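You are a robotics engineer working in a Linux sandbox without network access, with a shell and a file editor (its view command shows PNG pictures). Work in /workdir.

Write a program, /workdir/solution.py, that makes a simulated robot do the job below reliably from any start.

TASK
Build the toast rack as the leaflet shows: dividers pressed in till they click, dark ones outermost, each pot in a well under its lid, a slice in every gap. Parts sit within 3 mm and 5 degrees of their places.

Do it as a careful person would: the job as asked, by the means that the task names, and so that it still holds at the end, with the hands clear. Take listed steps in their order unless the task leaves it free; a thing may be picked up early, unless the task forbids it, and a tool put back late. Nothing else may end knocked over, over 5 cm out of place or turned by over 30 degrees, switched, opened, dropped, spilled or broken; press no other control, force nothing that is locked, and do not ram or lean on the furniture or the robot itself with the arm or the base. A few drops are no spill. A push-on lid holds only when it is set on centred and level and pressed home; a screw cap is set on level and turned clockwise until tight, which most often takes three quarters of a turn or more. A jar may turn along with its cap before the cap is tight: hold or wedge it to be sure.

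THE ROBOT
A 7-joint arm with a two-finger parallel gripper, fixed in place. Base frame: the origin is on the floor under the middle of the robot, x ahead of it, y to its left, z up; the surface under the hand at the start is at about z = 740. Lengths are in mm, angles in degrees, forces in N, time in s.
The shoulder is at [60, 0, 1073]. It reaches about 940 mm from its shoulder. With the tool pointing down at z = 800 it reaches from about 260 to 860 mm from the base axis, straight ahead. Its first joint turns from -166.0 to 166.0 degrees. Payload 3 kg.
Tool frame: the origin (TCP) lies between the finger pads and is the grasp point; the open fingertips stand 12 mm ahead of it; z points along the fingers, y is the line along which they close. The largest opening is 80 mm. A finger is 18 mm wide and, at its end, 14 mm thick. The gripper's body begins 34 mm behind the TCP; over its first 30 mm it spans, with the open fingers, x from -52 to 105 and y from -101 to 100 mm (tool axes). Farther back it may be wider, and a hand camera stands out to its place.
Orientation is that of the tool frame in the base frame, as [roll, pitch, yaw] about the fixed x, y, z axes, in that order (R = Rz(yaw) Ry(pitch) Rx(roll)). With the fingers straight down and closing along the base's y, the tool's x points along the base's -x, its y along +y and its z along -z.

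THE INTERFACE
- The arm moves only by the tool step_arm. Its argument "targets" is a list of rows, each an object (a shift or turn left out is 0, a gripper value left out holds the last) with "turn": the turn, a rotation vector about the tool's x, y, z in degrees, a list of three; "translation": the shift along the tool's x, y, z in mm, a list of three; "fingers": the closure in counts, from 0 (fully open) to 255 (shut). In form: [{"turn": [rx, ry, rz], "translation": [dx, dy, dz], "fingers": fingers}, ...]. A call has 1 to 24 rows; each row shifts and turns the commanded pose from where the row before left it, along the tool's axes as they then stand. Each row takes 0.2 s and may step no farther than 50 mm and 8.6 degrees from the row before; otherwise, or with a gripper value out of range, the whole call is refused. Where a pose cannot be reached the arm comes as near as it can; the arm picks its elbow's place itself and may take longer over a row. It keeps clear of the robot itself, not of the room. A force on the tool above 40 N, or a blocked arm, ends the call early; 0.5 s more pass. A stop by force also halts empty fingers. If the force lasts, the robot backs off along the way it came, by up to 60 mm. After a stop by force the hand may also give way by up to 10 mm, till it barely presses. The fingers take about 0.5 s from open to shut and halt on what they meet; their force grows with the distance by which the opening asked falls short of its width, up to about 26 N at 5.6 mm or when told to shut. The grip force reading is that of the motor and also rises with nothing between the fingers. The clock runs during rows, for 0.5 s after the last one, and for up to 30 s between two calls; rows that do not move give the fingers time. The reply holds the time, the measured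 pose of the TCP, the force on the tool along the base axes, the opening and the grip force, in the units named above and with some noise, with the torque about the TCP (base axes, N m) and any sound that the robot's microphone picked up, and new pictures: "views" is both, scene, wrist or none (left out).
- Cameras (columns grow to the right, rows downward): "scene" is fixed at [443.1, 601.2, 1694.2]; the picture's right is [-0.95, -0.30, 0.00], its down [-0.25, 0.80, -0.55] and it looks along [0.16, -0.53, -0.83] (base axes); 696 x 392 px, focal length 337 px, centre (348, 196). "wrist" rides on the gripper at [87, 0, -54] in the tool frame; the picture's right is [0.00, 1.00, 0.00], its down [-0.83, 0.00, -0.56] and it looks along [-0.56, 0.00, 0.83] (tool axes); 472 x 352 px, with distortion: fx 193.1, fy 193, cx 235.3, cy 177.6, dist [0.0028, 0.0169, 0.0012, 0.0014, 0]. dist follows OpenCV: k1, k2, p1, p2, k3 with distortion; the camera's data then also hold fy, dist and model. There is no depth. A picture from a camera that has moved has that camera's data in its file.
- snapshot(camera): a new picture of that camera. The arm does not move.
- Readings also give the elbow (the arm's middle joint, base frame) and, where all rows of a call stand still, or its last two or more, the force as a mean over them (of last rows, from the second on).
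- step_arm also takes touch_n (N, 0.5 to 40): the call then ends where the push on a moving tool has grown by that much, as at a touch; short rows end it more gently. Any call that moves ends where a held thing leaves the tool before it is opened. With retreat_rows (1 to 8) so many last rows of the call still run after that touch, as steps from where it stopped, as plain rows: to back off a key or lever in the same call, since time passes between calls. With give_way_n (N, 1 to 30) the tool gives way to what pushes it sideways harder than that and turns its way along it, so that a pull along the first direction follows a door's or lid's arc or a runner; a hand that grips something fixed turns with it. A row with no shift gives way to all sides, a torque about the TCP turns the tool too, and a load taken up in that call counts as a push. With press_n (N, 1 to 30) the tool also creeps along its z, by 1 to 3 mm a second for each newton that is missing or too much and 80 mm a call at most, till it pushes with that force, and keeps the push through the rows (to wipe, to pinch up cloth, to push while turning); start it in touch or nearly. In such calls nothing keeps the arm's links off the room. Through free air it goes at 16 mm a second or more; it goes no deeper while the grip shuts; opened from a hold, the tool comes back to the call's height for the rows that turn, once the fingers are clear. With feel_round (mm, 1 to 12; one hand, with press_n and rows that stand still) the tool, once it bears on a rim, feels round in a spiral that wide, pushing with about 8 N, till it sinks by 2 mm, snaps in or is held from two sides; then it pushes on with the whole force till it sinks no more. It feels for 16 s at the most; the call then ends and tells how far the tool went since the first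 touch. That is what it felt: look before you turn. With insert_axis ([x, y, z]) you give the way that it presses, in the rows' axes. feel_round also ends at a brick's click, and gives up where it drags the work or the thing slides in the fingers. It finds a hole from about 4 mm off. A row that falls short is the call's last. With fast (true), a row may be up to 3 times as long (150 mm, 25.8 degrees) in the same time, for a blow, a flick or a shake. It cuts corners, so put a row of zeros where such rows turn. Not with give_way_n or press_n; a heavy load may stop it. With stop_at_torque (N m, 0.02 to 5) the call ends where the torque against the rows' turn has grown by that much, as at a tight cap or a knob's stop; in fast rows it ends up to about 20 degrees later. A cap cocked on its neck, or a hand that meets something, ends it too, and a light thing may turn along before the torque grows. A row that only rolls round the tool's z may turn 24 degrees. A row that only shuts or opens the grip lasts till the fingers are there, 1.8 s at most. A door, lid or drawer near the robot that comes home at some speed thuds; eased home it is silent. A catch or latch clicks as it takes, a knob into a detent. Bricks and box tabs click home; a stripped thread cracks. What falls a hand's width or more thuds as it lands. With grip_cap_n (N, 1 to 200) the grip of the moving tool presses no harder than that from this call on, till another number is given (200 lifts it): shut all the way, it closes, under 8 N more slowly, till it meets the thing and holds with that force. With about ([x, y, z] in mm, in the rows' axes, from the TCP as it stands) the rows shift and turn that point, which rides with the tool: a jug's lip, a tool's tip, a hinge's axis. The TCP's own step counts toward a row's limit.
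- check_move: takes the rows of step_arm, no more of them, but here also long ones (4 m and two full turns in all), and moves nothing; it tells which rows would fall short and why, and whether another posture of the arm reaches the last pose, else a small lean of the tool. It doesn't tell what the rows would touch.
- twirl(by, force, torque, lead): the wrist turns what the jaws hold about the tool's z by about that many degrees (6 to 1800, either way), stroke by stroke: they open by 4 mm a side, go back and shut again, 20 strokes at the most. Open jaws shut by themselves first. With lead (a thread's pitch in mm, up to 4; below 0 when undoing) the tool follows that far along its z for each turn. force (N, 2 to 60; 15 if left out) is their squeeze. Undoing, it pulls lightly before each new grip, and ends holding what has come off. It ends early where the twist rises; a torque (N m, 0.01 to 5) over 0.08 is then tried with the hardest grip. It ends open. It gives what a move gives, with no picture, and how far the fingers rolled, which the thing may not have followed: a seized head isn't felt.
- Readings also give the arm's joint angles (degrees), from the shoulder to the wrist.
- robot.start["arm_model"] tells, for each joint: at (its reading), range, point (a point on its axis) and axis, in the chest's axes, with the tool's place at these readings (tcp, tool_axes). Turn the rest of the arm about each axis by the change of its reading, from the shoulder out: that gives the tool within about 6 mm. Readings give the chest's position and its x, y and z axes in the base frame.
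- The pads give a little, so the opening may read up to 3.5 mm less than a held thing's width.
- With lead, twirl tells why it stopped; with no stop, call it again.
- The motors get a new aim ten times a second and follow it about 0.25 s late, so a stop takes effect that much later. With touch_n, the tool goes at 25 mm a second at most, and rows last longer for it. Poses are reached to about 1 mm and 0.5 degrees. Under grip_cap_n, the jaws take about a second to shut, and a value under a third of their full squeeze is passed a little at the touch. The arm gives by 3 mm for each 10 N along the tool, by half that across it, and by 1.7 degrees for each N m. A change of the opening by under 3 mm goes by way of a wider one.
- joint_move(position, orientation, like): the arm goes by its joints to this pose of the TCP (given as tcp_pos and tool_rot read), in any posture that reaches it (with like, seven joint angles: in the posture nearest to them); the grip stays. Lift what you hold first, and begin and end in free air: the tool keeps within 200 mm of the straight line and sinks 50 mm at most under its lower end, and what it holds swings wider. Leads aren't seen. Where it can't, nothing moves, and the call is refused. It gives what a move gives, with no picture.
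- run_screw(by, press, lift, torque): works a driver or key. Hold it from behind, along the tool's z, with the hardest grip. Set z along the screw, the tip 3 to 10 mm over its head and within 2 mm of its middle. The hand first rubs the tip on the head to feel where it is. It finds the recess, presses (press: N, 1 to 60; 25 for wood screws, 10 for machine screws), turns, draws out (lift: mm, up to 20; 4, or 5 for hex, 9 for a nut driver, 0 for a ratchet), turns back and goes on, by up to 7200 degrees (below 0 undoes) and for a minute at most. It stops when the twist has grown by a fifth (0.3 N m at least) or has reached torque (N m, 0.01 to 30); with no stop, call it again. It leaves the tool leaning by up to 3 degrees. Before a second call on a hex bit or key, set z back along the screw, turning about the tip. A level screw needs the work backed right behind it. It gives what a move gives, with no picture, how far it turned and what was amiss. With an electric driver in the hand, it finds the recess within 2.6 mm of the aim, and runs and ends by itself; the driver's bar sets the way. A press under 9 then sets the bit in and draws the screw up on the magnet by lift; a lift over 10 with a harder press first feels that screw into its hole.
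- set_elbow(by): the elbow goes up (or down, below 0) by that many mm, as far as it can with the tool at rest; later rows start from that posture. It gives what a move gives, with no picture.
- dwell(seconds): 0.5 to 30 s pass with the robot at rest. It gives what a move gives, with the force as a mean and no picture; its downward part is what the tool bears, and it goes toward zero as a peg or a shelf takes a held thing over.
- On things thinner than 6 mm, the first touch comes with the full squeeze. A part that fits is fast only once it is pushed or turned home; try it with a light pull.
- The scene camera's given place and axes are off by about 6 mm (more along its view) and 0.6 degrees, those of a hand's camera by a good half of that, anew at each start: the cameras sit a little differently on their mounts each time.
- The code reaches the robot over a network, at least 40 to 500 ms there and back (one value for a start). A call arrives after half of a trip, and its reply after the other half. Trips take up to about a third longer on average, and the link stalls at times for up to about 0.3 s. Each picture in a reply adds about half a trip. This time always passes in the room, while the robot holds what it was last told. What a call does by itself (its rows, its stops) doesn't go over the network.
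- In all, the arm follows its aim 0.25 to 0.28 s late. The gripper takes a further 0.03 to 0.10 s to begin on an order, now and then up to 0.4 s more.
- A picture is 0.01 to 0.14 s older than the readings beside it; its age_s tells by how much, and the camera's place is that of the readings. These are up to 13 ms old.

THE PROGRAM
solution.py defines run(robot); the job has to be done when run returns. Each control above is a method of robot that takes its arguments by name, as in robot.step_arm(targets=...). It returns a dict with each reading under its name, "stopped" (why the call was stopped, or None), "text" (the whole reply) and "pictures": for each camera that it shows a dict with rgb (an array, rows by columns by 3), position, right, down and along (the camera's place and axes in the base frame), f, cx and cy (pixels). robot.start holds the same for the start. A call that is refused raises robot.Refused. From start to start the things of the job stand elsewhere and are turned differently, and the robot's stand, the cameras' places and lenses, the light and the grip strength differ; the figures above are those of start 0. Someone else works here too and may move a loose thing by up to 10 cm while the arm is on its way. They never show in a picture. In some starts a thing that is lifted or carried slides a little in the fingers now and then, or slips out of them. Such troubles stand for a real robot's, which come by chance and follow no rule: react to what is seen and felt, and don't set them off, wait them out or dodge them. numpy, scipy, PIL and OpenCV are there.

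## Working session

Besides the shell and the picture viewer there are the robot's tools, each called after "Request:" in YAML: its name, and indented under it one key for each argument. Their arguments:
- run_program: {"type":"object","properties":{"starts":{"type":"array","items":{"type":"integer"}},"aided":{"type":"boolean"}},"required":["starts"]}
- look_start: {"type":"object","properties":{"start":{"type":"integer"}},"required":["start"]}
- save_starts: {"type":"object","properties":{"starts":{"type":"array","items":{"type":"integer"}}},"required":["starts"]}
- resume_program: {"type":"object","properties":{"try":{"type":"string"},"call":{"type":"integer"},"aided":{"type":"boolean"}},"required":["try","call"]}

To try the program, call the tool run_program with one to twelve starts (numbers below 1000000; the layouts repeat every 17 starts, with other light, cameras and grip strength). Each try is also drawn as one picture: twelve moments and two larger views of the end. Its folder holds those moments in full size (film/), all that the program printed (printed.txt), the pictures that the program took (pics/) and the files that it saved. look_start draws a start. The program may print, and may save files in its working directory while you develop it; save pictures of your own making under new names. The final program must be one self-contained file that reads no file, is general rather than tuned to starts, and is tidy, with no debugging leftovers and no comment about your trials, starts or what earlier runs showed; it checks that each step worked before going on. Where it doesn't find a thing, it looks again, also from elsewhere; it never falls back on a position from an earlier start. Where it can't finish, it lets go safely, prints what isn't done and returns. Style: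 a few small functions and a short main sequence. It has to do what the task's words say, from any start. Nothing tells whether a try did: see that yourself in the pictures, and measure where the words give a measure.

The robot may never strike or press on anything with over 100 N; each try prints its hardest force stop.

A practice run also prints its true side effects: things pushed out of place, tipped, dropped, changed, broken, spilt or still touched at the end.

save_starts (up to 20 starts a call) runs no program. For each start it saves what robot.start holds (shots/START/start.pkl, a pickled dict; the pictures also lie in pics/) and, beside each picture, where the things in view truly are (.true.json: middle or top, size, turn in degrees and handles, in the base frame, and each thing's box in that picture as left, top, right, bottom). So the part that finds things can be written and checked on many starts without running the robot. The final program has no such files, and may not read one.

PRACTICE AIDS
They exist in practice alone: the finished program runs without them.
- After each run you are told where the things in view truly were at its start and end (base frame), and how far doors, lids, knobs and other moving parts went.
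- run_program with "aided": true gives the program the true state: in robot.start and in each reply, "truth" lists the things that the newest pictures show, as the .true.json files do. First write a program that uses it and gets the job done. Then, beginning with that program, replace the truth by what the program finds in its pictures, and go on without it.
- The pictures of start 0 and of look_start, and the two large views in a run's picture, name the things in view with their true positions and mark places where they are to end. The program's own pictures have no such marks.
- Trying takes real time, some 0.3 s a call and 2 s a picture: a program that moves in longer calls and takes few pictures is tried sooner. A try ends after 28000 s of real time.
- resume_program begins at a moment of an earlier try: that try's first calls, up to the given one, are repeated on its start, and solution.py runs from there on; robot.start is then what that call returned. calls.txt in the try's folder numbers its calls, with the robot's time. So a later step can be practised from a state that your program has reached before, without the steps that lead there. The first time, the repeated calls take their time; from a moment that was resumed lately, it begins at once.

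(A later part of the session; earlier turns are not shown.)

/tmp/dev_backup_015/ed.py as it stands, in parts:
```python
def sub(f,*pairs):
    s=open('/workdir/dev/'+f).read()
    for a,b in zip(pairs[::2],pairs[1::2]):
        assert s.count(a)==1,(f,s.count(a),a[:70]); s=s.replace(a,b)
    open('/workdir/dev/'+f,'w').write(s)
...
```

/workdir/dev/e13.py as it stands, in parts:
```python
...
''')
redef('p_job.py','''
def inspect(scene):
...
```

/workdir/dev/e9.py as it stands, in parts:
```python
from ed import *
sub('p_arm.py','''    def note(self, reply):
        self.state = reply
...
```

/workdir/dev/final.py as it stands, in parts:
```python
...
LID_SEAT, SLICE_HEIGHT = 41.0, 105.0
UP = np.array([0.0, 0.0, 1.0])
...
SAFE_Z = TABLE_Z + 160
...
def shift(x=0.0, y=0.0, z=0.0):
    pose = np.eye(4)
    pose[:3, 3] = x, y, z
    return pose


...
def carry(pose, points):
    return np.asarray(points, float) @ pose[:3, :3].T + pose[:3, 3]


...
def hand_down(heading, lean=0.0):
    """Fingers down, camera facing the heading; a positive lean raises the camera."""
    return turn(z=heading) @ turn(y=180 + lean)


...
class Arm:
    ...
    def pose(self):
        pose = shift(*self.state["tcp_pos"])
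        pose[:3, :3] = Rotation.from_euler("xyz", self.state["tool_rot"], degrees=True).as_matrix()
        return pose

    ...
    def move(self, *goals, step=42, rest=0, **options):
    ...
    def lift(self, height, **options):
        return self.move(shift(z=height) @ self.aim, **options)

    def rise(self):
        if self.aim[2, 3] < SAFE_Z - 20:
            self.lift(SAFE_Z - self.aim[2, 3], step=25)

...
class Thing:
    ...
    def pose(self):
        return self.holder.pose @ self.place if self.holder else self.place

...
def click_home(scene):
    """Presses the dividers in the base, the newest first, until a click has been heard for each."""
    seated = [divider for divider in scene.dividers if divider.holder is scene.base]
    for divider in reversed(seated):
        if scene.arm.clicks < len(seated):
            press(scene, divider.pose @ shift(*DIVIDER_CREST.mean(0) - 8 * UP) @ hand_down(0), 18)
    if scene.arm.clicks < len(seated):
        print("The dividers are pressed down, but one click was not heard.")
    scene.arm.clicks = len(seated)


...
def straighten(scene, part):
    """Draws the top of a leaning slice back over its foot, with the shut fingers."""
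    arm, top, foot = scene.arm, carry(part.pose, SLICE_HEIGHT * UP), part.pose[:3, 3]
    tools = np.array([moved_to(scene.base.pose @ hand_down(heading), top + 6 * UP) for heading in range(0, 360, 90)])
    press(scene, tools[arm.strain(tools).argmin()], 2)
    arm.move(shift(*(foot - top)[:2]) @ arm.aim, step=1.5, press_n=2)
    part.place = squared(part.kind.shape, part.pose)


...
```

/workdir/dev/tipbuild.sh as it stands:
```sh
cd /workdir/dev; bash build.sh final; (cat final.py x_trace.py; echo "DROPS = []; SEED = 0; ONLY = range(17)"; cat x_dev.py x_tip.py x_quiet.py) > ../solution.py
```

```bash
cd /workdir/runs/024_start10; sed -n '397,$p' out.txt | grep -v "T conf" | cut -c1-200; echo; awk '$2>=1160 && $2<=1280' trace.txt | cut -c1-170
```

```text
1439 T inspect [('slice', -54)]
1460 #348 spot toast slice 0.50 err [ 0.6 -0.7 -0.5] tilt 0/98 7s
1460 #349 judge toast slice 0.02 moved [ 0.2 -1.3 -2.1] err [ 1.   2.2 -2.3] tilt 8/98 
1460 #350 judge toast slice 0.04 moved [-0.7 -2.3 -4.1] err [ 0.2  3.4 -4.1] tilt 7/98 
1460 #351 judge toast slice 0.30 moved [ 0.  -1.3  1. ] err [ 0.8 -0.5  0.4] tilt 7/98 
1460 #352 judge toast slice -0.13 moved [-0.6 -3.1  5.6] err [-0.3  4.6  5.8] tilt 10/98 
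1460 #353 judge toast slice 0.31 moved [-0.3  1.   1.5] err [ 0.5 -0.7  0.7] tilt 7/98 
1460 #347 examine toast slice 1.00 err [ 0.5 -0.7  0.7] tilt 7/98 [ 539. -230.  820.] views [149, 150, 151] 8s
1460 T straighten -54 -6.4
1480 press [ 533.6 -230.5  883.8] 0.9 7
1496 #355 spot toast slice 0.56 err [1.  0.3 0.5] tilt 0/90 7s
1496 #356 judge toast slice 0.36 moved [-2.1  4.  -1.2] err [ 0.9  0.1 -0.7] tilt 1/90 
1496 #357 judge toast slice 0.38 moved [-1.9  1.8 -0.9] err [ 1.   0.2 -0.6] tilt 0/90 
1496 #358 judge toast slice -0.19 moved [-2.3  2.7 -1.4] err [ 0.7 -3.4 -0.5] tilt 5/90 
1496 #359 judge toast slice 0.04 moved [-2.1 -1.2  9. ] err [0.5 0.5 9.2] tilt 3/90 
1496 #360 judge toast slice -0.25 moved [-3.  -1.7 -3.1] err [  0.  -10.1  -2.3] tilt 6/90 
1496 #354 examine toast slice 1.00 err [ 1.   0.2 -0.6] tilt 0/90 [ 547. -229.  817.] views [152, 153, 154] 8s
1513 #361 judge toast slice 0.33 moved [ 1.2  0.1 -0. ] err [ 2.2  0.3 -0.6] tilt 0/90 
toast slice: the fingers met something on the way down
1528 #363 spot toast slice 0.56 err [0.1 0.2 0.5] tilt 0/90 7s
1528 #364 judge toast slice 0.41 moved [-2.8  4.  -0.8] err [ 0.1  0.1 -0.3] tilt 1/90 
1528 #365 judge toast slice 0.39 moved [-2.   1.9 -1.3] err [ 0.9  0.2 -1.1] tilt 2/90 
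1528 #366 judge toast slice -0.16 moved [-0.8  1.6 -0.7] err [ 2.1 -4.5  0.6] tilt 9/90 
1528 #367 judge toast slice -0.04 moved [-2.9  1.1  0.2] err [0.1 1.9 0.5] tilt 12/90 
1528 #368 judge toast slice -0.11 moved [-0.6  0.4 -2.4] err [ 2.1 -8.1 -1. ] tilt 10/90 
1528 #362 examine toast slice 1.00 err [ 0.1  0.1 -0.3] tilt 1/90 [ 547. -228.  818.] views [156, 157, 158] 8s
1551 #370 check_hold toast slice err [-0.3 -0.4  0. ] tilt 0/90 slid [0. 0. 0.] w 15.7 
1551 #371 judge white base 0.32 moved [0. 0. 0.] err [-0.8  0.1  0. ] tilt 0/0 
1557 #372 enter toast slice True [ 0.3 -0.1 57.2] 
1565 #369 insert toast slice True [0.1 0.  0.3] clicks 7 
1568 #373 judge toast slice 0.37 moved [0.2 0.2 0. ] err [-0.   0.3  0.5] tilt 0/90 
1568 #374 judge white base 0.27 moved [ 0.2 -0.3  0. ] err [-0.6 -0.3  0. ] tilt 0/0 
1582 #375 judge jam lid 0.97 moved [0.8 0.  0. ] err [ 0.1 -0.1 -0.2] tilt 0/0 
1582 #376 judge jam lid 0.97 moved [0.8 0.  0. ] err [ 0.1 -0.1 -0.2] tilt 0/0 
1582 #377 judge honey lid 0.94 moved [0.4 0.6 0. ] err [ 0.7  0.6 -0.2] tilt 0/0 
1582 #378 judge honey lid 0.94 moved [0.4 0.6 0. ] err [ 0.7  0.6 -0.2] tilt 0/0 
1582 #379 judge toast slice 0.33 moved [0.3 1.9 0. ] err [0.2 0.9 0.5] tilt 0/90 
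1582 #380 judge toast slice 0.33 moved [0.3 1.9 0. ] err [0.2 0.9 0.5] tilt 0/90 
1582 #381 judge toast slice 0.37 moved [0.9 0.6 0. ] err [0.6 0.5 0.5] tilt 0/90 
1582 #382 judge toast slice 0.37 moved [0.9 0.6 0. ] err [0.6 0.5 0.5] tilt 0/90 
1582 #383 judge toast slice 0.39 moved [-1.   1.3  0. ] err [-1.2  1.2  0.5] tilt 0/90 
1582 #384 judge toast slice 0.39 moved [-1.   1.3  0. ] err [-1.2  1.2  0.5] tilt 0/90 
1582 #385 judge toast slice 0.34 moved [-0.7 -0.4  0. ] err [ 0.  -0.5  0.5] tilt 0/90 
1582 #386 judge toast slice 0.34 moved [-0.7 -0.4  0. ] err [ 0.  -0.5  0.5] tilt 0/90 
1582 #387 judge toast slice -0.08 moved [-0.9 -1.1  0. ] err [-1.  -4.2 -0.5] tilt 0/82 
1582 #388 judge toast slice -0.08 moved [-0.9 -1.1  0. ] err [-1.  -4.2 -0.5] tilt 0/82 
1582 #389 judge toast slice 0.37 moved [ 1.7 -1.7  0. ] err [0.4 0.2 0.5] tilt 0/90 
1582 #390 judge toast slice 0.37 moved [ 1.7 -1.7  0. ] err [0.4 0.2 0.5] tilt 0/90 
1582 T inspect [('slice', -18)]
Not in place: toast slice

541 1167.7 3 [255] {'grip_cap_n': 25} [583.0, -230.5, 942.5] [-179.8, -5.1, -148.5] F [-0.04, -0.16, 0.06] T [0.01, -0.04, 0.03] w 0.1 0.0  J [-51.8, 16.7, 30.1, 118.7, -
542 1170.0 8   [588.6, -230.9, 912.7] [-179.7, 0.0, 178.5] F [-0.1, -0.2, 0.11] T [-0.01, -0.02, 0.0] w 0.1 0.1  J [-48.1, 18.7, 25.0, 121.1, -12.0, 42.4, -13.8]
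543 1174.2 18  {'touch_n': 2} [588.8, -231.5, 883.9] [-179.7, 0.0, 178.6] F [-0.2, 0.1, 0.1] T [0.0, 0.02, -0.01] w 0.1 0.1 ["stopped in row 17: the force on the tool cha
544 1176.8 9  {'press_n': 2} [575.7, -229.3, 883.3] [-179.7, 0.0, 178.6] F [-0.2, -0.4, -0.4] T [-0.03, -0.02, -0.01] w 0.1 0.1  J [-47.6, 20.2, 23.6, 124.1, -13.4, 37.9,
545 1178.6 3 [0]  [575.6, -229.3, 883.4] [-179.9, 0.0, 178.6] F [0.04, 0.31, 0.94] T [0.07, -0.05, -0.01] w 80.2 0.4  J [-47.7, 20.2, 23.7, 124.1, -13.2, 38.0, -13.4]
546 1182.7 16   [580.3, -234.2, 941.6] [180.0, -5.1, 82.1] F [0.06, 0.24, -0.11] T [0.0, 0.03, -0.01] w 80.2 0.2  J [-36.6, 14.2, 11.6, 120.5, 2.9, 47.1, 70.6]
548 1187.1 16   [613.9, -251.6, 935.6] [179.7, -20.1, 147.2] F [-0.2, -0.23, 0.19] T [0.01, 0.0, -0.01] w 80.2 0.1  J [-41.7, 31.8, 19.7, 93.4, -6.7, 76.4, 12.7]
550 1191.3 15   [584.9, -227.3, 941.2] [179.8, -5.1, -147.9] F [-0.09, -0.11, 0.11] T [0.0, -0.01, 0.01] w 80.2 0.0  J [-51.2, 17.0, 29.9, 118.4, -16.0, 51.1, -43.6]
552 1202.8 3 [186]  [584.6, -227.2, 941.1] [-179.9, -4.9, -148.0] F [0.02, 0.09, -0.18] T [0.0, 0.02, -0.02] w 22.2 0.0  J [-51.3, 16.8, 29.9, 118.8, -16.0, 50.5, -43.6]
553 1207.5 20   [576.8, -228.6, 904.4] [-179.9, 0.0, 88.4] F [0.04, -0.05, -0.13] T [0.0, -0.03, 0.02] w 22.2 0.0  J [-37.2, 16.7, 13.4, 123.7, -6.0, 40.3, 71.9]
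555 1210.1 8  {'touch_n': 4} [577.1, -227.6, 881.5] [-179.8, 0.0, 88.5] F [-0.7, 0.2, 0.7] T [0.02, 0.0, 0.01] w 22.2 0.0 ["stopped in row 7: the force on the tool change
556 1211.8 3 [0]  [577.1, -228.4, 883.6] [-180.0, 0.0, 88.5] F [0.93, 0.81, 4.01] T [-0.03, -0.08, 0.02] w 79.5 0.0  J [-36.6, 19.1, 12.7, 124.0, -6.8, 37.5, 72.3]
557 1213.7 5   [575.3, -234.3, 941.7] [179.9, -5.0, 92.5] F [-0.1, -0.19, -0.08] T [-0.01, -0.01, -0.01] w 79.5 0.1  J [-40.0, 13.9, 15.0, 120.8, 1.3, 48.0, 61.2]
559 1217.9 15   [611.0, -245.2, 935.6] [179.8, -20.1, 157.4] F [-0.12, -0.32, 0.25] T [-0.02, 0.0, 0.01] w 79.5 0.1  J [-41.8, 31.2, 21.4, 94.5, -10.5, 76.7, 5.5]
561 1222.1 15   [577.7, -227.8, 941.8] [-179.9, -4.8, -137.6] F [0.15, 0.16, -0.06] T [-0.01, -0.02, -0.03] w 79.5 0.0  J [-51.6, 15.3, 29.7, 120.8, -15.9, 48.8, -54.2]
563 1233.4 3 [186]  [577.7, -227.8, 941.7] [-179.9, -4.8, -137.6] F [0.08, -0.04, -0.04] T [0.0, 0.0, 0.01] w 22.0 0.0  J [-51.6, 15.3, 29.7, 120.8, -15.9, 48.8, -54.2]
564 1238.3 21   [578.1, -228.9, 904.1] [179.7, -0.3, 88.3] F [-0.05, -0.1, 0.07] T [-0.03, -0.02, -0.01] w 22.0 0.0  J [-38.2, 16.9, 14.3, 123.7, -5.8, 39.9, 71.8]
565 1240.7 8  {'touch_n': 4} [578.1, -229.3, 869.3] [179.7, -0.3, 88.3] F [-0.5, -0.4, -0.2] T [0.0, -0.01, 0.02] w 22.0 0.0  J [-37.2, 21.0, 13.1, 123.9, -7.3, 35.7, 72.
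566 1241.7 1   [576.9, -229.9, 868.4] [179.8, 0.1, 88.3] F [-0.8, 0.5, -0.9] T [-0.02, -0.02, 0.02] w 22.0 0.0  J [-36.9, 20.9, 12.8, 124.1, -7.9, 35.5, 73.2]
567 1243.5 3 [255] {'grip_cap_n': 20} [577.0, -229.9, 868.5] [179.8, 0.1, 88.3] F [0.04, -0.27, -0.14] T [-0.02, 0.0, 0.02] w 15.7 17.5  J [-36.9, 20.9, 12.8, 124.1, -7.9
568 1246.4 10   [579.4, -231.8, 948.8] [179.9, 0.1, 88.3] F [-0.4, -0.4, 0.5] T [0.01, -0.04, -0.03] w 15.7 16.9  J [-37.3, 12.6, 13.5, 122.0, -4.2, 45.7, 70.6]
570 1248.1 2   [579.7, -232.3, 934.6] [179.8, 0.2, 88.3] F [0.0, 0.0, 0.0] T [-0.01, -0.01, 0.01] w 15.7 17.2  J [-37.0, 14.0, 13.2, 122.4, -4.7, 43.8, 70.9]
571 1249.2 1   [580.1, -231.0, 933.4] [179.9, 0.1, 88.3] F [0.2, 0.5, -0.5] T [0.01, -0.05, 0.01] w 15.7 16.6  J [-36.9, 14.1, 13.2, 122.5, -4.7, 43.7, 71.0]
572 1250.1 1   [578.7, -231.7, 933.6] [179.8, 0.1, 88.3] F [-0.4, 0.2, -0.7] T [0.0, 0.01, -0.03] w 15.7 16.8  J [-37.0, 13.9, 13.2, 122.7, -4.7, 43.6, 70.9]
573 1252.7 9  {'touch_n': 12} [578.2, -231.7, 926.2] [179.8, 0.1, 88.3] F [0.1, 0.23, 0.03] T [0.0, -0.01, 0.03] w 15.7 17.7  J [-36.9, 14.6, 13.0, 123.0, -4.9, 42.7, 71.
574 1255.4 10  {'touch_n': 4} [577.6, -231.8, 878.4] [179.8, 0.2, 88.3] F [0.2, -0.9, -0.4] T [0.01, -0.06, 0.0] w 15.7 16.7  J [-35.8, 19.8, 11.6, 123.8, -6.7, 36.7, 72.
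575 1256.4 1   [577.5, -231.8, 878.5] [179.9, 0.1, 88.3] F [0.15, 0.21, -0.31] T [0.0, -0.02, -0.01] w 15.7 17.1  J [-35.8, 19.8, 11.7, 123.8, -6.7, 36.8, 72.3]
576 1257.4 1   [579.1, -231.7, 877.3] [-179.9, -0.3, 88.7] F [-0.2, 0.4, -0.3] T [-0.02, -0.03, -0.02] w 15.7 17.1  J [-36.0, 20.2, 11.9, 123.3, -6.3, 37.2, 71.5]
577 1258.3 1   [579.1, -231.8, 877.3] [-179.9, -0.3, 88.7] F [0.1, -1.7, 0.5] T [0.02, 0.0, 0.01] w 15.7 17.2  J [-36.0, 20.2, 11.8, 123.3, -6.4, 37.2, 71.6]
578 1259.3 1   [579.1, -231.8, 877.3] [-179.9, -0.3, 88.7] F [-0.3, 0.2, -0.9] T [0.02, 0.03, -0.03] w 15.7 16.8  J [-36.0, 20.2, 11.8, 123.3, -6.4, 37.2, 71.6]
579 1260.2 1   [579.1, -231.8, 877.2] [-179.8, 0.2, 88.2] F [-1.1, 0.3, 0.2] T [-0.02, 0.01, -0.01] w 15.7 17.2  J [-35.5, 20.2, 11.4, 123.3, -7.0, 37.2, 72.7]
580 1263.5 18  {'touch_n': 2.5} [578.1, -231.8, 868.5] [-179.8, 0.2, 88.2] F [0.8, -0.1, 0.2] T [0.02, 0.0, 0.01] w 15.7 16.9 ["stopped in row 12: the force on the tool c
581 1264.6 2  {'touch_n': 4} [579.2, -232.1, 877.1] [-179.8, 0.2, 88.2] F [-0.8, 0.8, -1.1] T [-0.01, -0.01, -0.01] w 15.7 16.5  J [-35.3, 20.2, 11.2, 123.3, -6.9, 37.2, 
582 1265.6 1   [579.6, -232.5, 877.0] [179.6, -0.1, 88.7] F [-0.1, 0.1, -0.3] T [-0.02, 0.02, 0.01] w 15.7 16.6  J [-35.8, 20.2, 11.6, 123.5, -6.3, 36.5, 71.5]
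583 1266.5 1   [579.6, -232.6, 877.1] [179.6, -0.1, 88.7] F [0.3, 0.1, -0.7] T [0.01, 0.0, -0.01] w 15.7 16.9  J [-35.8, 20.2, 11.6, 123.5, -6.3, 36.5, 71.5]
584 1267.4 1   [579.4, -231.6, 878.2] [-179.8, 0.3, 88.2] F [0.8, -0.3, -1.2] T [0.02, -0.04, -0.02] w 15.7 17.1  J [-35.2, 20.1, 11.2, 123.3, -6.9, 37.3, 72.7]
585 1270.8 18  {'touch_n': 2.5} [578.3, -231.3, 868.4] [-179.8, 0.2, 88.2] F [-1.0, 0.7, -0.7] T [0.01, 0.0, 0.01] w 15.7 17.4 ["stopped in row 13: the force on the tool 
586 1272.3 3 [186]  [578.3, -231.4, 868.4] [-179.8, 0.2, 88.2] F [0.08, -0.25, 0.05] T [-0.01, 0.0, -0.03] w 21.0 0.1  J [-35.0, 21.1, 10.9, 123.5, -7.1, 36.1, 72.8]
587 1273.9 4   [578.3, -230.6, 902.1] [-179.8, 0.2, 88.2] F [0.1, -0.3, -0.1] T [0.02, -0.05, -0.04] w 21.0 0.0  J [-35.2, 17.2, 11.3, 123.3, -5.6, 40.1, 71.8]
589 1276.2 3 [0]  [578.4, -230.6, 901.9] [-179.8, 0.2, 88.2] F [0.14, -0.03, -0.35] T [-0.01, 0.02, -0.02] w 80.0 0.1  J [-35.2, 17.2, 11.3, 123.3, -5.6, 40.1, 71.8]
590 1278.1 5   [579.3, -235.6, 941.2] [179.9, -5.3, 95.8] F [-0.32, -0.23, 0.15] T [0.02, 0.0, -0.03] w 80.0 0.0  J [-38.9, 14.7, 13.9, 119.6, 1.4, 48.8, 57.8]
```

```bash
cd /workdir/runs/024_start10; awk '$2>=1286 && $2<=1600' trace.txt | cut -c1-150 | grep -v "^[0-9]* [0-9.]* [0-9]*   \[" 
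```

```text
596 1298.9 3 [186]  [581.3, -228.9, 941.3] [179.9, -4.8, -133.9] F [-0.06, 0.15, 0.12] T [0.0, 0.02, -0.02] w 23.1 0.1  J [-51.3, 15.9, 29.6, 120.1, -
598 1306.2 8  {'touch_n': 4} [578.9, -231.2, 868.4] [-180.0, 0.0, 88.5] F [-0.1, -0.3, 0.0] T [0.0, 0.02, 0.0] w 21.8 0.0  J [-36.6, 21.3, 12.5, 123.5
599 1307.9 3 [255] {'grip_cap_n': 20} [578.8, -231.2, 868.5] [-180.0, 0.0, 88.5] F [-0.13, -0.11, -0.26] T [-0.02, 0.0, -0.02] w 15.5 20.4  J [-36.6, 
603 1315.2 9  {'touch_n': 12} [579.4, -232.3, 925.8] [-180.0, 0.0, 88.5] F [0.18, 0.11, -0.5] T [0.0, -0.04, -0.01] w 15.5 20.6  J [-36.6, 14.9, 12.7,
604 1317.9 10  {'touch_n': 4} [579.4, -232.2, 876.4] [-180.0, 0.0, 88.4] F [0.9, -0.8, 0.4] T [-0.02, -0.04, 0.02] w 15.5 20.1  J [-35.4, 20.4, 11.3, 
606 1322.1 18  {'touch_n': 2.5} [579.3, -232.5, 868.8] [-180.0, 0.0, 88.5] F [-0.4, -0.2, 0.2] T [0.02, 0.0, 0.0] w 15.5 20.2 ["stopped in row 12: the
607 1324.0 3 [186]  [579.3, -232.5, 868.8] [-180.0, 0.0, 88.5] F [0.14, -0.08, -0.08] T [0.01, 0.02, 0.0] w 21.5 0.0  J [-35.3, 21.2, 11.0, 123.3, -6.
610 1327.9 3 [0]  [579.2, -232.7, 903.7] [-180.0, 0.0, 88.5] F [0.04, -0.22, -0.05] T [0.0, 0.01, -0.01] w 79.7 0.1  J [-35.5, 17.2, 11.4, 123.0, -5.3
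617 1350.2 3 [255] {'grip_cap_n': 25} [617.7, -229.1, 941.1] [-180.0, -5.0, -129.0] F [-0.04, -0.08, 0.01] T [0.03, 0.02, 0.01] w 0.0 0.0  J [-51.3, 2
619 1357.0 18  {'touch_n': 2} [624.8, -231.8, 883.8] [179.8, -0.1, 178.8] F [0.2, -0.1, -0.1] T [-0.01, 0.02, 0.04] w 0.0 0.1 ["stopped in row 16: the
620 1359.7 10  {'press_n': 2} [610.6, -228.6, 883.4] [179.9, 0.0, 178.8] F [1.3, -0.2, 1.7] T [-0.01, -0.02, 0.01] w 0.0 0.4  J [-46.1, 25.0, 24.1, 11
621 1361.5 3 [0]  [610.6, -228.6, 883.4] [180.0, 0.0, 178.9] F [0.29, 0.02, 3.11] T [-0.05, -0.02, 0.0] w 79.9 0.5  J [-46.0, 25.0, 24.0, 116.9, -15.2
628 1386.0 3 [186]  [620.8, -228.5, 941.3] [180.0, -4.8, -145.8] F [-0.26, -0.06, 0.16] T [0.03, -0.01, 0.01] w 21.6 0.0  J [-49.0, 22.5, 29.8, 111.0,
631 1393.6 8  {'touch_n': 4} [613.1, -224.5, 867.3] [180.0, -0.4, 88.7] F [0.2, -0.1, 0.0] T [-0.04, -0.03, 0.02] w 21.6 0.1  J [-33.7, 25.2, 11.7, 11
634 1397.8 3 [255] {'grip_cap_n': 20} [613.3, -225.7, 867.7] [179.9, 0.1, 88.5] F [0.18, -0.12, -0.03] T [0.02, 0.0, 0.01] w 15.6 20.6  J [-33.4, 25.2
639 1405.8 9  {'touch_n': 12} [614.0, -232.9, 925.2] [179.9, 0.1, 88.5] F [0.29, -0.04, -0.46] T [0.0, -0.02, -0.01] w 15.6 20.6  J [-33.6, 19.6, 11.2
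640 1408.5 10  {'touch_n': 4} [615.1, -233.1, 875.5] [179.9, 0.1, 88.5] F [-0.3, 0.3, -0.3] T [0.0, -0.05, 0.03] w 15.6 20.9  J [-34.7, 25.0, 12.2, 11
643 1413.7 18  {'touch_n': 2.5} [614.5, -233.1, 868.0] [179.9, 0.2, 88.5] F [0.3, -0.7, 0.0] T [0.02, 0.03, 0.04] w 15.6 20.2 ["stopped in row 12: the
644 1415.2 3 [186]  [614.5, -233.1, 868.0] [179.9, 0.1, 88.5] F [-0.1, 0.18, -0.14] T [0.02, -0.01, 0.01] w 21.5 0.1  J [-34.5, 25.8, 11.9, 116.1, -8.
655 1434.7 0  {'position': [567.1858173119545, -184.99754064855216, 1080.0], 'orientation': [180, 0, np.float64(159.95407582257144)], 'like': [np.floa
658 1444.5 3 [0]  [527.7, -217.1, 967.9] [-179.8, -10.0, -91.5] F [0.23, -0.31, 0.19] T [0.0, -0.03, 0.01] w 79.9 0.1  J [-42.7, 1.2, 19.7, 134.8, -14
666 1472.6 3 [255] {'grip_cap_n': 25} [546.5, -227.3, 943.2] [-179.9, -5.0, -130.3] F [0.13, 0.07, -0.14] T [0.01, 0.0, 0.02] w 0.5 0.0  J [-48.4, 9.6
668 1479.6 18  {'touch_n': 2} [533.6, -230.5, 883.8] [180.0, 0.0, 178.3] F [0.5, -0.3, 0.9] T [-0.04, 0.02, 0.0] w 0.5 0.1 ["stopped in row 17: the fo
669 1481.9 8  {'press_n': 2} [545.4, -228.3, 883.5] [180.0, 0.0, 178.4] F [0.0, -0.2, 0.1] T [-0.04, -0.01, 0.01] w 0.5 0.0  J [-43.3, 15.6, 17.7, 130
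670 1483.7 3 [0]  [545.4, -228.6, 883.8] [180.0, 0.0, 178.3] F [0.04, -0.1, -0.19] T [0.02, 0.03, 0.0] w 80.0 0.1  J [-43.3, 15.5, 17.8, 130.1, -8.0, 
677 1508.0 3 [186]  [542.5, -228.3, 941.6] [-179.6, -4.9, -138.4] F [-0.13, 0.05, -0.08] T [0.02, -0.01, 0.03] w 21.9 0.1  J [-45.7, 9.2, 21.7, 128.0,
680 1515.3 7  {'touch_n': 4} [545.9, -229.0, 882.6] [179.9, 0.2, 88.7] F [0.0, 0.1, 1.4] T [0.01, -0.03, 0.0] w 21.9 0.0 ["stopped in row 6: the force
681 1517.0 3 [0]  [546.5, -228.6, 883.6] [180.0, 0.3, 88.7] F [-0.06, -0.25, 2.66] T [0.0, 0.1, 0.05] w 79.8 0.1  J [-33.8, 15.1, 8.5, 130.0, -4.3, 35
688 1539.3 3 [186]  [550.3, -227.0, 941.6] [-179.9, -4.9, -146.4] F [0.03, 0.3, 0.0] T [-0.04, 0.01, 0.0] w 22.3 0.0  J [-43.3, 10.5, 19.7, 125.9, -10
690 1546.2 7  {'touch_n': 4} [545.4, -228.7, 868.3] [179.9, -0.3, 88.4] F [-0.7, -0.7, -0.4] T [0.03, -0.01, 0.02] w 22.3 0.1  J [-33.1, 16.8, 7.6, 13
691 1548.0 3 [255] {'grip_cap_n': 20} [545.4, -228.7, 868.4] [179.8, -0.3, 88.4] F [0.0, 0.04, -0.11] T [0.0, 0.0, -0.04] w 15.7 20.6  J [-33.1, 16.8,
697 1557.2 9  {'touch_n': 12} [543.0, -231.0, 925.6] [-180.0, 0.2, 88.4] F [0.02, -0.2, -0.04] T [0.01, -0.01, 0.0] w 15.7 20.0  J [-32.8, 9.8, 7.2, 1
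698 1559.9 10  {'touch_n': 4} [543.1, -230.9, 875.8] [-180.0, 0.2, 88.4] F [-0.9, -0.6, 0.2] T [0.04, -0.02, -0.04] w 15.7 20.0  J [-35.4, 15.8, 9.7, 
701 1564.8 18  {'touch_n': 2.5} [543.1, -231.0, 868.7] [-180.0, 0.1, 88.4] F [-0.1, -1.0, -0.7] T [0.02, 0.01, 0.01] w 15.7 20.2 ["stopped in row 11: 
702 1566.2 3 [186]  [543.1, -231.0, 868.7] [-180.0, 0.2, 88.4] F [-0.29, 0.2, -0.08] T [0.02, 0.01, -0.02] w 21.2 0.0  J [-35.3, 16.7, 9.4, 130.4, -5.
```

```bash
cd /workdir/runs/022_start2027; ls; cat printed.txt | tail; tail -75 calls.txt | cut -c1-220
```

```text
calls.txt
film
film.png
pics
printed.txt
solution.py
toast slice: the fingers met something on the way down
The toast rack is built.
380 727.2 s snapshot
381 728.1 s step_arm
382 730.3 s step_arm
383 731.9 s step_arm
384 737.5 s step_arm
385 738.9 s step_arm
386 739.0 s snapshot
387 740.4 s step_arm
388 742.8 s step_arm
389 745.4 s step_arm
390 746.2 s step_arm
391 747.0 s step_arm
392 749.9 s step_arm
393 751.3 s step_arm
394 752.9 s step_arm
395 753.0 s snapshot
396 755.3 s step_arm
397 759.2 s joint_move
398 763.0 s step_arm
399 763.1 s snapshot
400 764.0 s step_arm
401 766.6 s step_arm
402 767.4 s step_arm
403 769.0 s step_arm
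404 774.8 s step_arm
405 780.3 s step_arm
406 781.3 s step_arm
407 781.4 s snapshot
408 783.6 s step_arm
409 784.4 s step_arm
410 785.2 s step_arm
411 788.1 s step_arm
412 789.5 s step_arm
413 791.3 s step_arm
414 792.1 s step_arm
415 793.7 s step_arm
416 799.2 s step_arm
417 804.6 s step_arm
418 806.0 s step_arm
419 806.1 s snapshot
420 808.0 s step_arm
421 810.3 s joint_move
422 812.3 s step_arm
423 812.4 s snapshot
424 816.1 s step_arm
425 816.2 s snapshot
426 829.8 s step_arm
427 831.0 s step_arm
428 831.0 s snapshot
429 833.0 s step_arm
430 835.1 s joint_move
431 838.1 s step_arm
432 838.2 s snapshot
433 842.5 s step_arm
434 842.6 s snapshot
435 862.6 s step_arm
436 867.6 s step_arm
437 867.7 s snapshot
438 868.6 s step_arm
439 871.2 s step_arm
440 872.0 s step_arm
441 873.4 s step_arm
442 879.0 s step_arm
443 879.1 s snapshot
444 880.3 s step_arm
445 881.1 s step_arm
446 881.9 s step_arm
447 884.2 s step_arm
448 886.9 s step_arm
449 887.6 s step_arm
450 890.7 s step_arm
451 892.1 s step_arm
452 893.7 s step_arm
453 893.8 s snapshot
454 894.9 s step_arm
```

```bash
cd /workdir/dev; cat ed.py; cat > e14.py <<'EOF'
from ed import *
sub('p_arm.py', """        if self.aim[2, 3] < SAFE_Z - 20:
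            self.lift(SAFE_Z - self.aim[2, 3], step=25)""", """        if self.aim[2, 3] < SAFE_Z - 3:
            self.lift(SAFE_Z - self.aim[2, 3], step=25)""")
sub('p_job.py', """ @ hand_down(0), 18)
""", """ @ hand_down(0), 18)
            scene.arm.rise()
""")
sub('p_job.py', """    arm, top, foot = scene.arm, carry(part.pose, SLICE_HEIGHT * UP), part.pose[:3, 3]
""", """    arm, top, across = scene.arm, carry(part.pose, SLICE_HEIGHT * UP), scene.base.pose[:3, 1]
""")
sub('p_job.py', """    arm.move(shift(*(foot - top)[:2]) @ arm.aim, step=1.5, press_n=2)""",
 """    arm.move(shift(*across * (across @ (part.pose[:3, 3] - top))) @ arm.aim, step=1.5, press_n=2)""")
EOF
python3 e14.py; bash tipbuild.sh; diff final_021.py final.py | wc -l
```

```text
def sub(f,*pairs):
    s=open('/workdir/dev/'+f).read()
    for a,b in zip(pairs[::2],pairs[1::2]):
        assert s.count(a)==1,(f,s.count(a),a[:70]); s=s.replace(a,b)
    open('/workdir/dev/'+f,'w').write(s)
def redef(f,text):
    import re
    s=open('/workdir/dev/'+f).read()
    for t in re.split(r'\n\n\n(?=def )',text.strip('\n')):
        name=re.match(r'def (\w+)',t)[1]; m=re.search(rf'^def {name}\(.*?(?=\n\n\n|\n*\Z)',s,re.S|re.M); assert m,name
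        s=s[:m.start()]+t+s[m.end():]
    open('/workdir/dev/'+f,'w').write(s)
1482 final.py
107
```

Request:
run_program:
  starts: [10,27,44,4,15,16]
  aided: true

```text
start 10: the program ran to its end; ended at 1461 s after 690 calls; force stops 0; side effects: none; picture: runs/025_start10/film.png
truly, at the start (base frame, mm): marble base middle [598.0, -233.0, 753.0], turned 179.0 degrees; jam pot middle [482.0, 163.0, 769.0], turned -147.0 degrees; jam pot lid middle [551.0, 296.0, 754.0], turned 154.0 degrees; honey pot middle [493.0, 76.0, 771.0], turned -171.0 degrees; honey pot lid middle [730.0, -50.0, 754.0], turned -99.0 degrees; toast slice middle [604.0, -480.0, 804.0], turned -13.0 degrees; toast slice middle [596.0, -515.0, 804.0], turned -13.0 degrees; toast slice middle [588.0, -550.0, 804.0], turned -13.0 degrees; toast slice middle [579.0, -585.0, 804.0], turned -13.0 degrees; toast slice middle [571.0, -620.0, 804.0], turned -13.0 degrees; toast slice middle [563.0, -655.0, 804.0], turned -13.0 degrees; end divider middle [665.0, 156.0, 789.0], turned -90.0 degrees; rack divider middle [665.0, 228.0, 789.0], turned -90.0 degrees; rack divider middle [665.0, 192.0, 789.0], turned -90.0 degrees; rack divider middle [665.0, 120.0, 789.0], turned -90.0 degrees; rack divider middle [665.0, 48.0, 789.0], turned -90.0 degrees
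truly, at the end (base frame, mm): marble base middle [597.0, -232.0, 753.0], turned 179.0 degrees; jam pot middle [749.0, -236.0, 776.0], turned 155.0 degrees; jam pot lid middle [749.0, -236.0, 807.0], turned 112.0 degrees; honey pot middle [447.0, -228.0, 776.0], turned 167.0 degrees; honey pot lid middle [446.0, -228.0, 807.0], turned -131.0 degrees; toast slice middle [509.0, -229.0, 818.0], turned -92.0 degrees; toast slice middle [689.0, -234.0, 818.0], turned -92.0 degrees; toast slice middle [542.0, -229.0, 818.0], turned -92.0 degrees; toast slice middle [652.0, -233.0, 818.0], turned -91.0 degrees; toast slice middle [580.0, -232.0, 818.0], turned -91.0 degrees; toast slice middle [616.0, -231.0, 818.0], turned -91.0 degrees; end divider middle [705.0, -235.0, 791.0], turned 178.0 degrees; rack divider middle [669.0, -234.0, 791.0], turned 179.0 degrees; rack divider middle [633.0, -233.0, 791.0], turned 179.0 degrees; rack divider middle [597.0, -232.0, 791.0], turned 179.0 degrees; rack divider middle [561.0, -231.0, 791.0], turned 178.0 degrees

start 27: the program ran to its end; ended at 1254 s after 607 calls; force stops 0; side effects: none; picture: runs/025_start27/film.png
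truly, at the start (base frame, mm): marble base middle [598.0, -233.0, 753.0], turned 178.0 degrees; jam pot middle [482.0, 163.0, 769.0], turned -147.0 degrees; jam pot lid middle [551.0, 296.0, 754.0], turned 154.0 degrees; honey pot middle [493.0, 76.0, 771.0], turned -171.0 degrees; honey pot lid middle [730.0, -50.0, 754.0], turned -99.0 degrees; toast slice middle [604.0, -480.0, 804.0], turned -13.0 degrees; toast slice middle [596.0, -515.0, 804.0], turned -13.0 degrees; toast slice middle [587.0, -550.0, 804.0], turned -13.0 degrees; toast slice middle [579.0, -585.0, 804.0], turned -13.0 degrees; toast slice middle [571.0, -620.0, 804.0], turned -13.0 degrees; toast slice middle [563.0, -655.0, 804.0], turned -13.0 degrees; end divider middle [665.0, 156.0, 789.0], turned -90.0 degrees; rack divider middle [665.0, 228.0, 789.0], turned -90.0 degrees; rack divider middle [665.0, 192.0, 789.0], turned -90.0 degrees; rack divider middle [665.0, 120.0, 789.0], turned -90.0 degrees; rack divider middle [665.0, 48.0, 789.0], turned -90.0 degrees
truly, at the end (base frame, mm): marble base middle [598.0, -233.0, 753.0], turned 178.0 degrees; jam pot middle [748.0, -237.0, 776.0], turned 178.0 degrees; jam pot lid middle [748.0, -236.0, 807.0], turned 99.0 degrees; honey pot middle [447.0, -228.0, 776.0], turned 149.0 degrees; honey pot lid middle [447.0, -228.0, 807.0], turned -51.0 degrees; toast slice middle [507.0, -230.0, 818.0], turned -92.0 degrees; toast slice middle [688.0, -235.0, 818.0], turned -91.0 degrees; toast slice middle [542.0, -234.0, 818.0], turned -91.0 degrees; toast slice middle [651.0, -234.0, 818.0], turned -91.0 degrees; toast slice middle [579.0, -232.0, 818.0], turned -91.0 degrees; toast slice middle [614.0, -233.0, 818.0], turned -91.0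 degrees; end divider middle [705.0, -235.0, 791.0], turned 179.0 degrees; rack divider middle [669.0, -235.0, 791.0], turned 178.0 degrees; rack divider middle [634.0, -234.0, 791.0], turned 179.0 degrees; rack divider middle [598.0, -233.0, 791.0], turned 179.0 degrees; rack divider middle [562.0, -232.0, 791.0], turned 179.0 degrees

start 44: the program ran to its end; ended at 1122 s after 545 calls; force stops 0; side effects: none; picture: runs/025_start44/film.png
truly, at the start (base frame, mm): marble base middle [598.0, -233.0, 753.0], turned 179.0 degrees; jam pot middle [482.0, 163.0, 769.0], turned -147.0 degrees; jam pot lid middle [551.0, 296.0, 754.0], turned 154.0 degrees; honey pot middle [493.0, 76.0, 771.0], turned -171.0 degrees; honey pot lid middle [730.0, -50.0, 754.0], turned -99.0 degrees; toast slice middle [604.0, -480.0, 804.0], turned -13.0 degrees; toast slice middle [596.0, -515.0, 804.0], turned -13.0 degrees; toast slice middle [588.0, -550.0, 804.0], turned -13.0 degrees; toast slice middle [579.0, -585.0, 804.0], turned -13.0 degrees; toast slice middle [571.0, -620.0, 804.0], turned -13.0 degrees; toast slice middle [563.0, -655.0, 804.0], turned -13.0 degrees; end divider middle [665.0, 156.0, 789.0], turned -90.0 degrees; rack divider middle [665.0, 228.0, 789.0], turned -90.0 degrees; rack divider middle [665.0, 192.0, 789.0], turned -90.0 degrees; rack divider middle [665.0, 120.0, 789.0], turned -90.0 degrees; rack divider middle [665.0, 48.0, 789.0], turned -90.0 degrees
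truly, at the end (base frame, mm): marble base middle [598.0, -232.0, 753.0], turned 178.0 degrees; jam pot middle [748.0, -236.0, 776.0], turned 175.0 degrees; jam pot lid middle [748.0, -237.0, 807.0], turned 105.0 degrees; honey pot middle [447.0, -228.0, 776.0], turned 167.0 degrees; honey pot lid middle [447.0, -228.0, 807.0], turned -130.0 degrees; toast slice middle [507.0, -230.0, 818.0], turned -92.0 degrees; toast slice middle [687.0, -234.0, 818.0], turned -92.0 degrees; toast slice middle [543.0, -230.0, 818.0], turned -92.0 degrees; toast slice middle [651.0, -232.0, 818.0], turned -92.0 degrees; toast slice middle [580.0, -230.0, 818.0], turned -92.0 degrees; toast slice middle [616.0, -232.0, 818.0], turned -92.0 degrees; end divider middle [705.0, -235.0, 791.0], turned 178.0 degrees; rack divider middle [670.0, -234.0, 791.0], turned 179.0 degrees; rack divider middle [634.0, -233.0, 791.0], turned 178.0 degrees; rack divider middle [598.0, -232.0, 791.0], turned 178.0 degrees; rack divider middle [562.0, -231.0, 791.0], turned 178.0 degrees

start 4: the program ran to its end; ended at 1037 s after 543 calls; force stops 0; side effects: none; picture: runs/025_start4/film.png
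truly, at the start (base frame, mm): marble base middle [590.0, -184.0, 753.0], turned -179.0 degrees; jam pot middle [625.0, 210.0, 774.0], turned 167.0 degrees; jam pot lid middle [835.0, 334.0, 754.0], turned 14.0 degrees; honey pot middle [557.0, -37.0, 764.0], turned 72.0 degrees; honey pot lid middle [717.0, 328.0, 754.0], turned 8.0 degrees; toast slice middle [622.0, -437.0, 804.0], turned 11.0 degrees; toast slice middle [629.0, -473.0, 804.0], turned 11.0 degrees; toast slice middle [636.0, -508.0, 804.0], turned 11.0 degrees; toast slice middle [643.0, -543.0, 804.0], turned 11.0 degrees; toast slice middle [650.0, -579.0, 804.0], turned 11.0 degrees; toast slice middle [657.0, -614.0, 804.0], turned 11.0 degrees; end divider middle [765.0, 206.0, 789.0], turned -90.0 degrees; rack divider middle [765.0, 278.0, 789.0], turned -90.0 degrees; rack divider middle [765.0, 242.0, 789.0], turned -90.0 degrees; rack divider middle [765.0, 170.0, 789.0], turned -90.0 degrees; rack divider middle [765.0, 98.0, 789.0], turned -90.0 degrees
truly, at the end (base frame, mm): marble base middle [589.0, -184.0, 753.0], turned -179.0 degrees; jam pot middle [739.0, -182.0, 776.0], turned 131.0 degrees; jam pot lid middle [738.0, -181.0, 807.0], turned -26.0 degrees; honey pot middle [437.0, -186.0, 776.0], turned 53.0 degrees; honey pot lid middle [438.0, -187.0, 807.0], turned -97.0 degrees; toast slice middle [499.0, -184.0, 818.0], turned -89.0 degrees; toast slice middle [535.0, -183.0, 818.0], turned -89.0 degrees; toast slice middle [679.0, -182.0, 818.0], turned -89.0 degrees; toast slice middle [571.0, -183.0, 818.0], turned -90.0 degrees; toast slice middle [643.0, -182.0, 818.0], turned -89.0 degrees; toast slice middle [607.0, -183.0, 818.0], turned 91.0 degrees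; end divider middle [697.0, -182.0, 791.0], turned -179.0 degrees; rack divider middle [661.0, -182.0, 791.0], turned -179.0 degrees; rack divider middle [625.0, -183.0, 791.0], turned -179.0 degrees; rack divider middle [589.0, -184.0, 791.0], turned -179.0 degrees; rack divider middle [553.0, -184.0, 791.0], turned -179.0 degrees

start 15: the program ran to its end; ended at 1025 s after 511 calls; force stops 0; side effects: none; picture: runs/025_start15/film.png
truly, at the start (base frame, mm): marble base middle [503.0, -245.0, 753.0], turned 87.0 degrees; jam pot middle [471.0, 156.0, 764.0], turned 102.0 degrees; jam pot lid middle [572.0, 317.0, 754.0], turned -176.0 degrees; honey pot middle [665.0, 283.0, 764.0], turned 63.0 degrees; honey pot lid middle [455.0, -10.0, 754.0], turned -73.0 degrees; toast slice middle [565.0, -485.0, 804.0], turned 0.0 degrees; toast slice middle [565.0, -521.0, 804.0], turned 0.0 degrees; toast slice middle [565.0, -557.0, 804.0], turned 0.0 degrees; toast slice middle [565.0, -593.0, 804.0], turned 0.0 degrees; toast slice middle [565.0, -629.0, 804.0], turned 0.0 degrees; toast slice middle [565.0, -665.0, 804.0], turned 0.0 degrees; end divider middle [665.0, 156.0, 789.0], turned -90.0 degrees; rack divider middle [665.0, 228.0, 789.0], turned -90.0 degrees; rack divider middle [665.0, 192.0, 789.0], turned -90.0 degrees; rack divider middle [665.0, 120.0, 789.0], turned -90.0 degrees; rack divider middle [665.0, 48.0, 789.0], turned -90.0 degrees
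truly, at the end (base frame, mm): marble base middle [502.0, -245.0, 753.0], turned 87.0 degrees; jam pot lid middle [509.0, -94.0, 807.0], turned 91.0 degrees; honey pot middle [494.0, -396.0, 776.0], turned -40.0 degrees; honey pot lid middle [495.0, -397.0, 807.0], turned -102.0 degrees; toast slice middle [508.0, -157.0, 818.0], turned -3.0 degrees; toast slice middle [506.0, -190.0, 818.0], turned -3.0 degrees; toast slice middle [504.0, -227.0, 818.0], turned -3.0 degrees; toast slice middle [503.0, -262.0, 818.0], turned -3.0 degrees; toast slice middle [499.0, -302.0, 818.0], turned -3.0 degrees; toast slice middle [499.0, -335.0, 818.0], turned -3.0 degrees; rack divider middle [501.0, -281.0, 791.0], turned -93.0 degrees; rack divider middle [499.0, -317.0, 791.0], turned -93.0 degrees; end divider middle [497.0, -353.0, 791.0], turned -93.0 degrees; ribbed bread board middle [565.0, -575.0, 758.0], turned -90.0 degrees; orange napkin middle [820.0, -436.0, 747.0], its own corners [[688.0, -476.0, 741.0], [945.0, -485.0, 741.0], [951.0, -352.0, 741.0], [689.0, -378.0, 741.0]], 46% lying open

start 16: the program ran to its end; ended at 988 s after 530 calls; force stops 0; side effects: none; picture: runs/025_start16/film.png
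truly, at the start (base frame, mm): marble base middle [327.0, -439.0, 753.0], turned 64.0 degrees; jam pot middle [739.0, -333.0, 764.0], turned 37.0 degrees; jam pot lid middle [767.0, -150.0, 754.0], turned -146.0 degrees; honey pot middle [588.0, -209.0, 774.0], turned -154.0 degrees; honey pot lid middle [529.0, -158.0, 755.0], turned -128.0 degrees; toast slice middle [108.0, -583.0, 804.0], turned -46.0 degrees; toast slice middle [83.0, -608.0, 804.0], turned -46.0 degrees; toast slice middle [57.0, -633.0, 804.0], turned -46.0 degrees; toast slice middle [31.0, -658.0, 804.0], turned -46.0 degrees; toast slice middle [5.0, -683.0, 804.0], turned -46.0 degrees; toast slice middle [-20.0, -709.0, 804.0], turned -46.0 degrees; end divider middle [687.0, -254.0, 789.0], turned -135.0 degrees; rack divider middle [738.0, -203.0, 789.0], turned -135.0 degrees; rack divider middle [712.0, -228.0, 789.0], turned -135.0 degrees; rack divider middle [661.0, -279.0, 789.0], turned -135.0 degrees; rack divider middle [610.0, -330.0, 789.0], turned -135.0 degrees
truly, at the end (base frame, mm): marble base middle [326.0, -439.0, 753.0], turned 64.0 degrees; jam pot middle [393.0, -305.0, 776.0], turned -37.0 degrees; jam pot lid middle [393.0, -304.0, 807.0], turned 134.0 degrees; honey pot middle [258.0, -574.0, 776.0], turned 117.0 degrees; honey pot lid middle [259.0, -574.0, 807.0], turned 160.0 degrees; toast slice middle [367.0, -357.0, 818.0], turned -26.0 degrees; toast slice middle [350.0, -389.0, 818.0], turned -27.0 degrees; toast slice middle [333.0, -423.0, 818.0], turned -26.0 degrees; toast slice middle [319.0, -455.0, 818.0], turned -26.0 degrees; toast slice middle [304.0, -487.0, 818.0], turned -27.0 degrees; toast slice middle [286.0, -520.0, 818.0],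 turned -26.0 degrees; end divider middle [374.0, -342.0, 791.0], turned -116.0 degrees; rack divider middle [294.0, -503.0, 791.0], turned -116.0 degrees; end divider middle [278.0, -535.0, 791.0], turned -116.0 degrees; ribbed bread board middle [44.0, -646.0, 758.0], turned -136.0 degrees; orange napkin middle [378.0, -782.0, 747.0], its own corners [[256.0, -717.0, 741.0], [431.0, -905.0, 741.0], [529.0, -815.0, 741.0], [327.0, -648.0, 741.0]], 46% lying open
```

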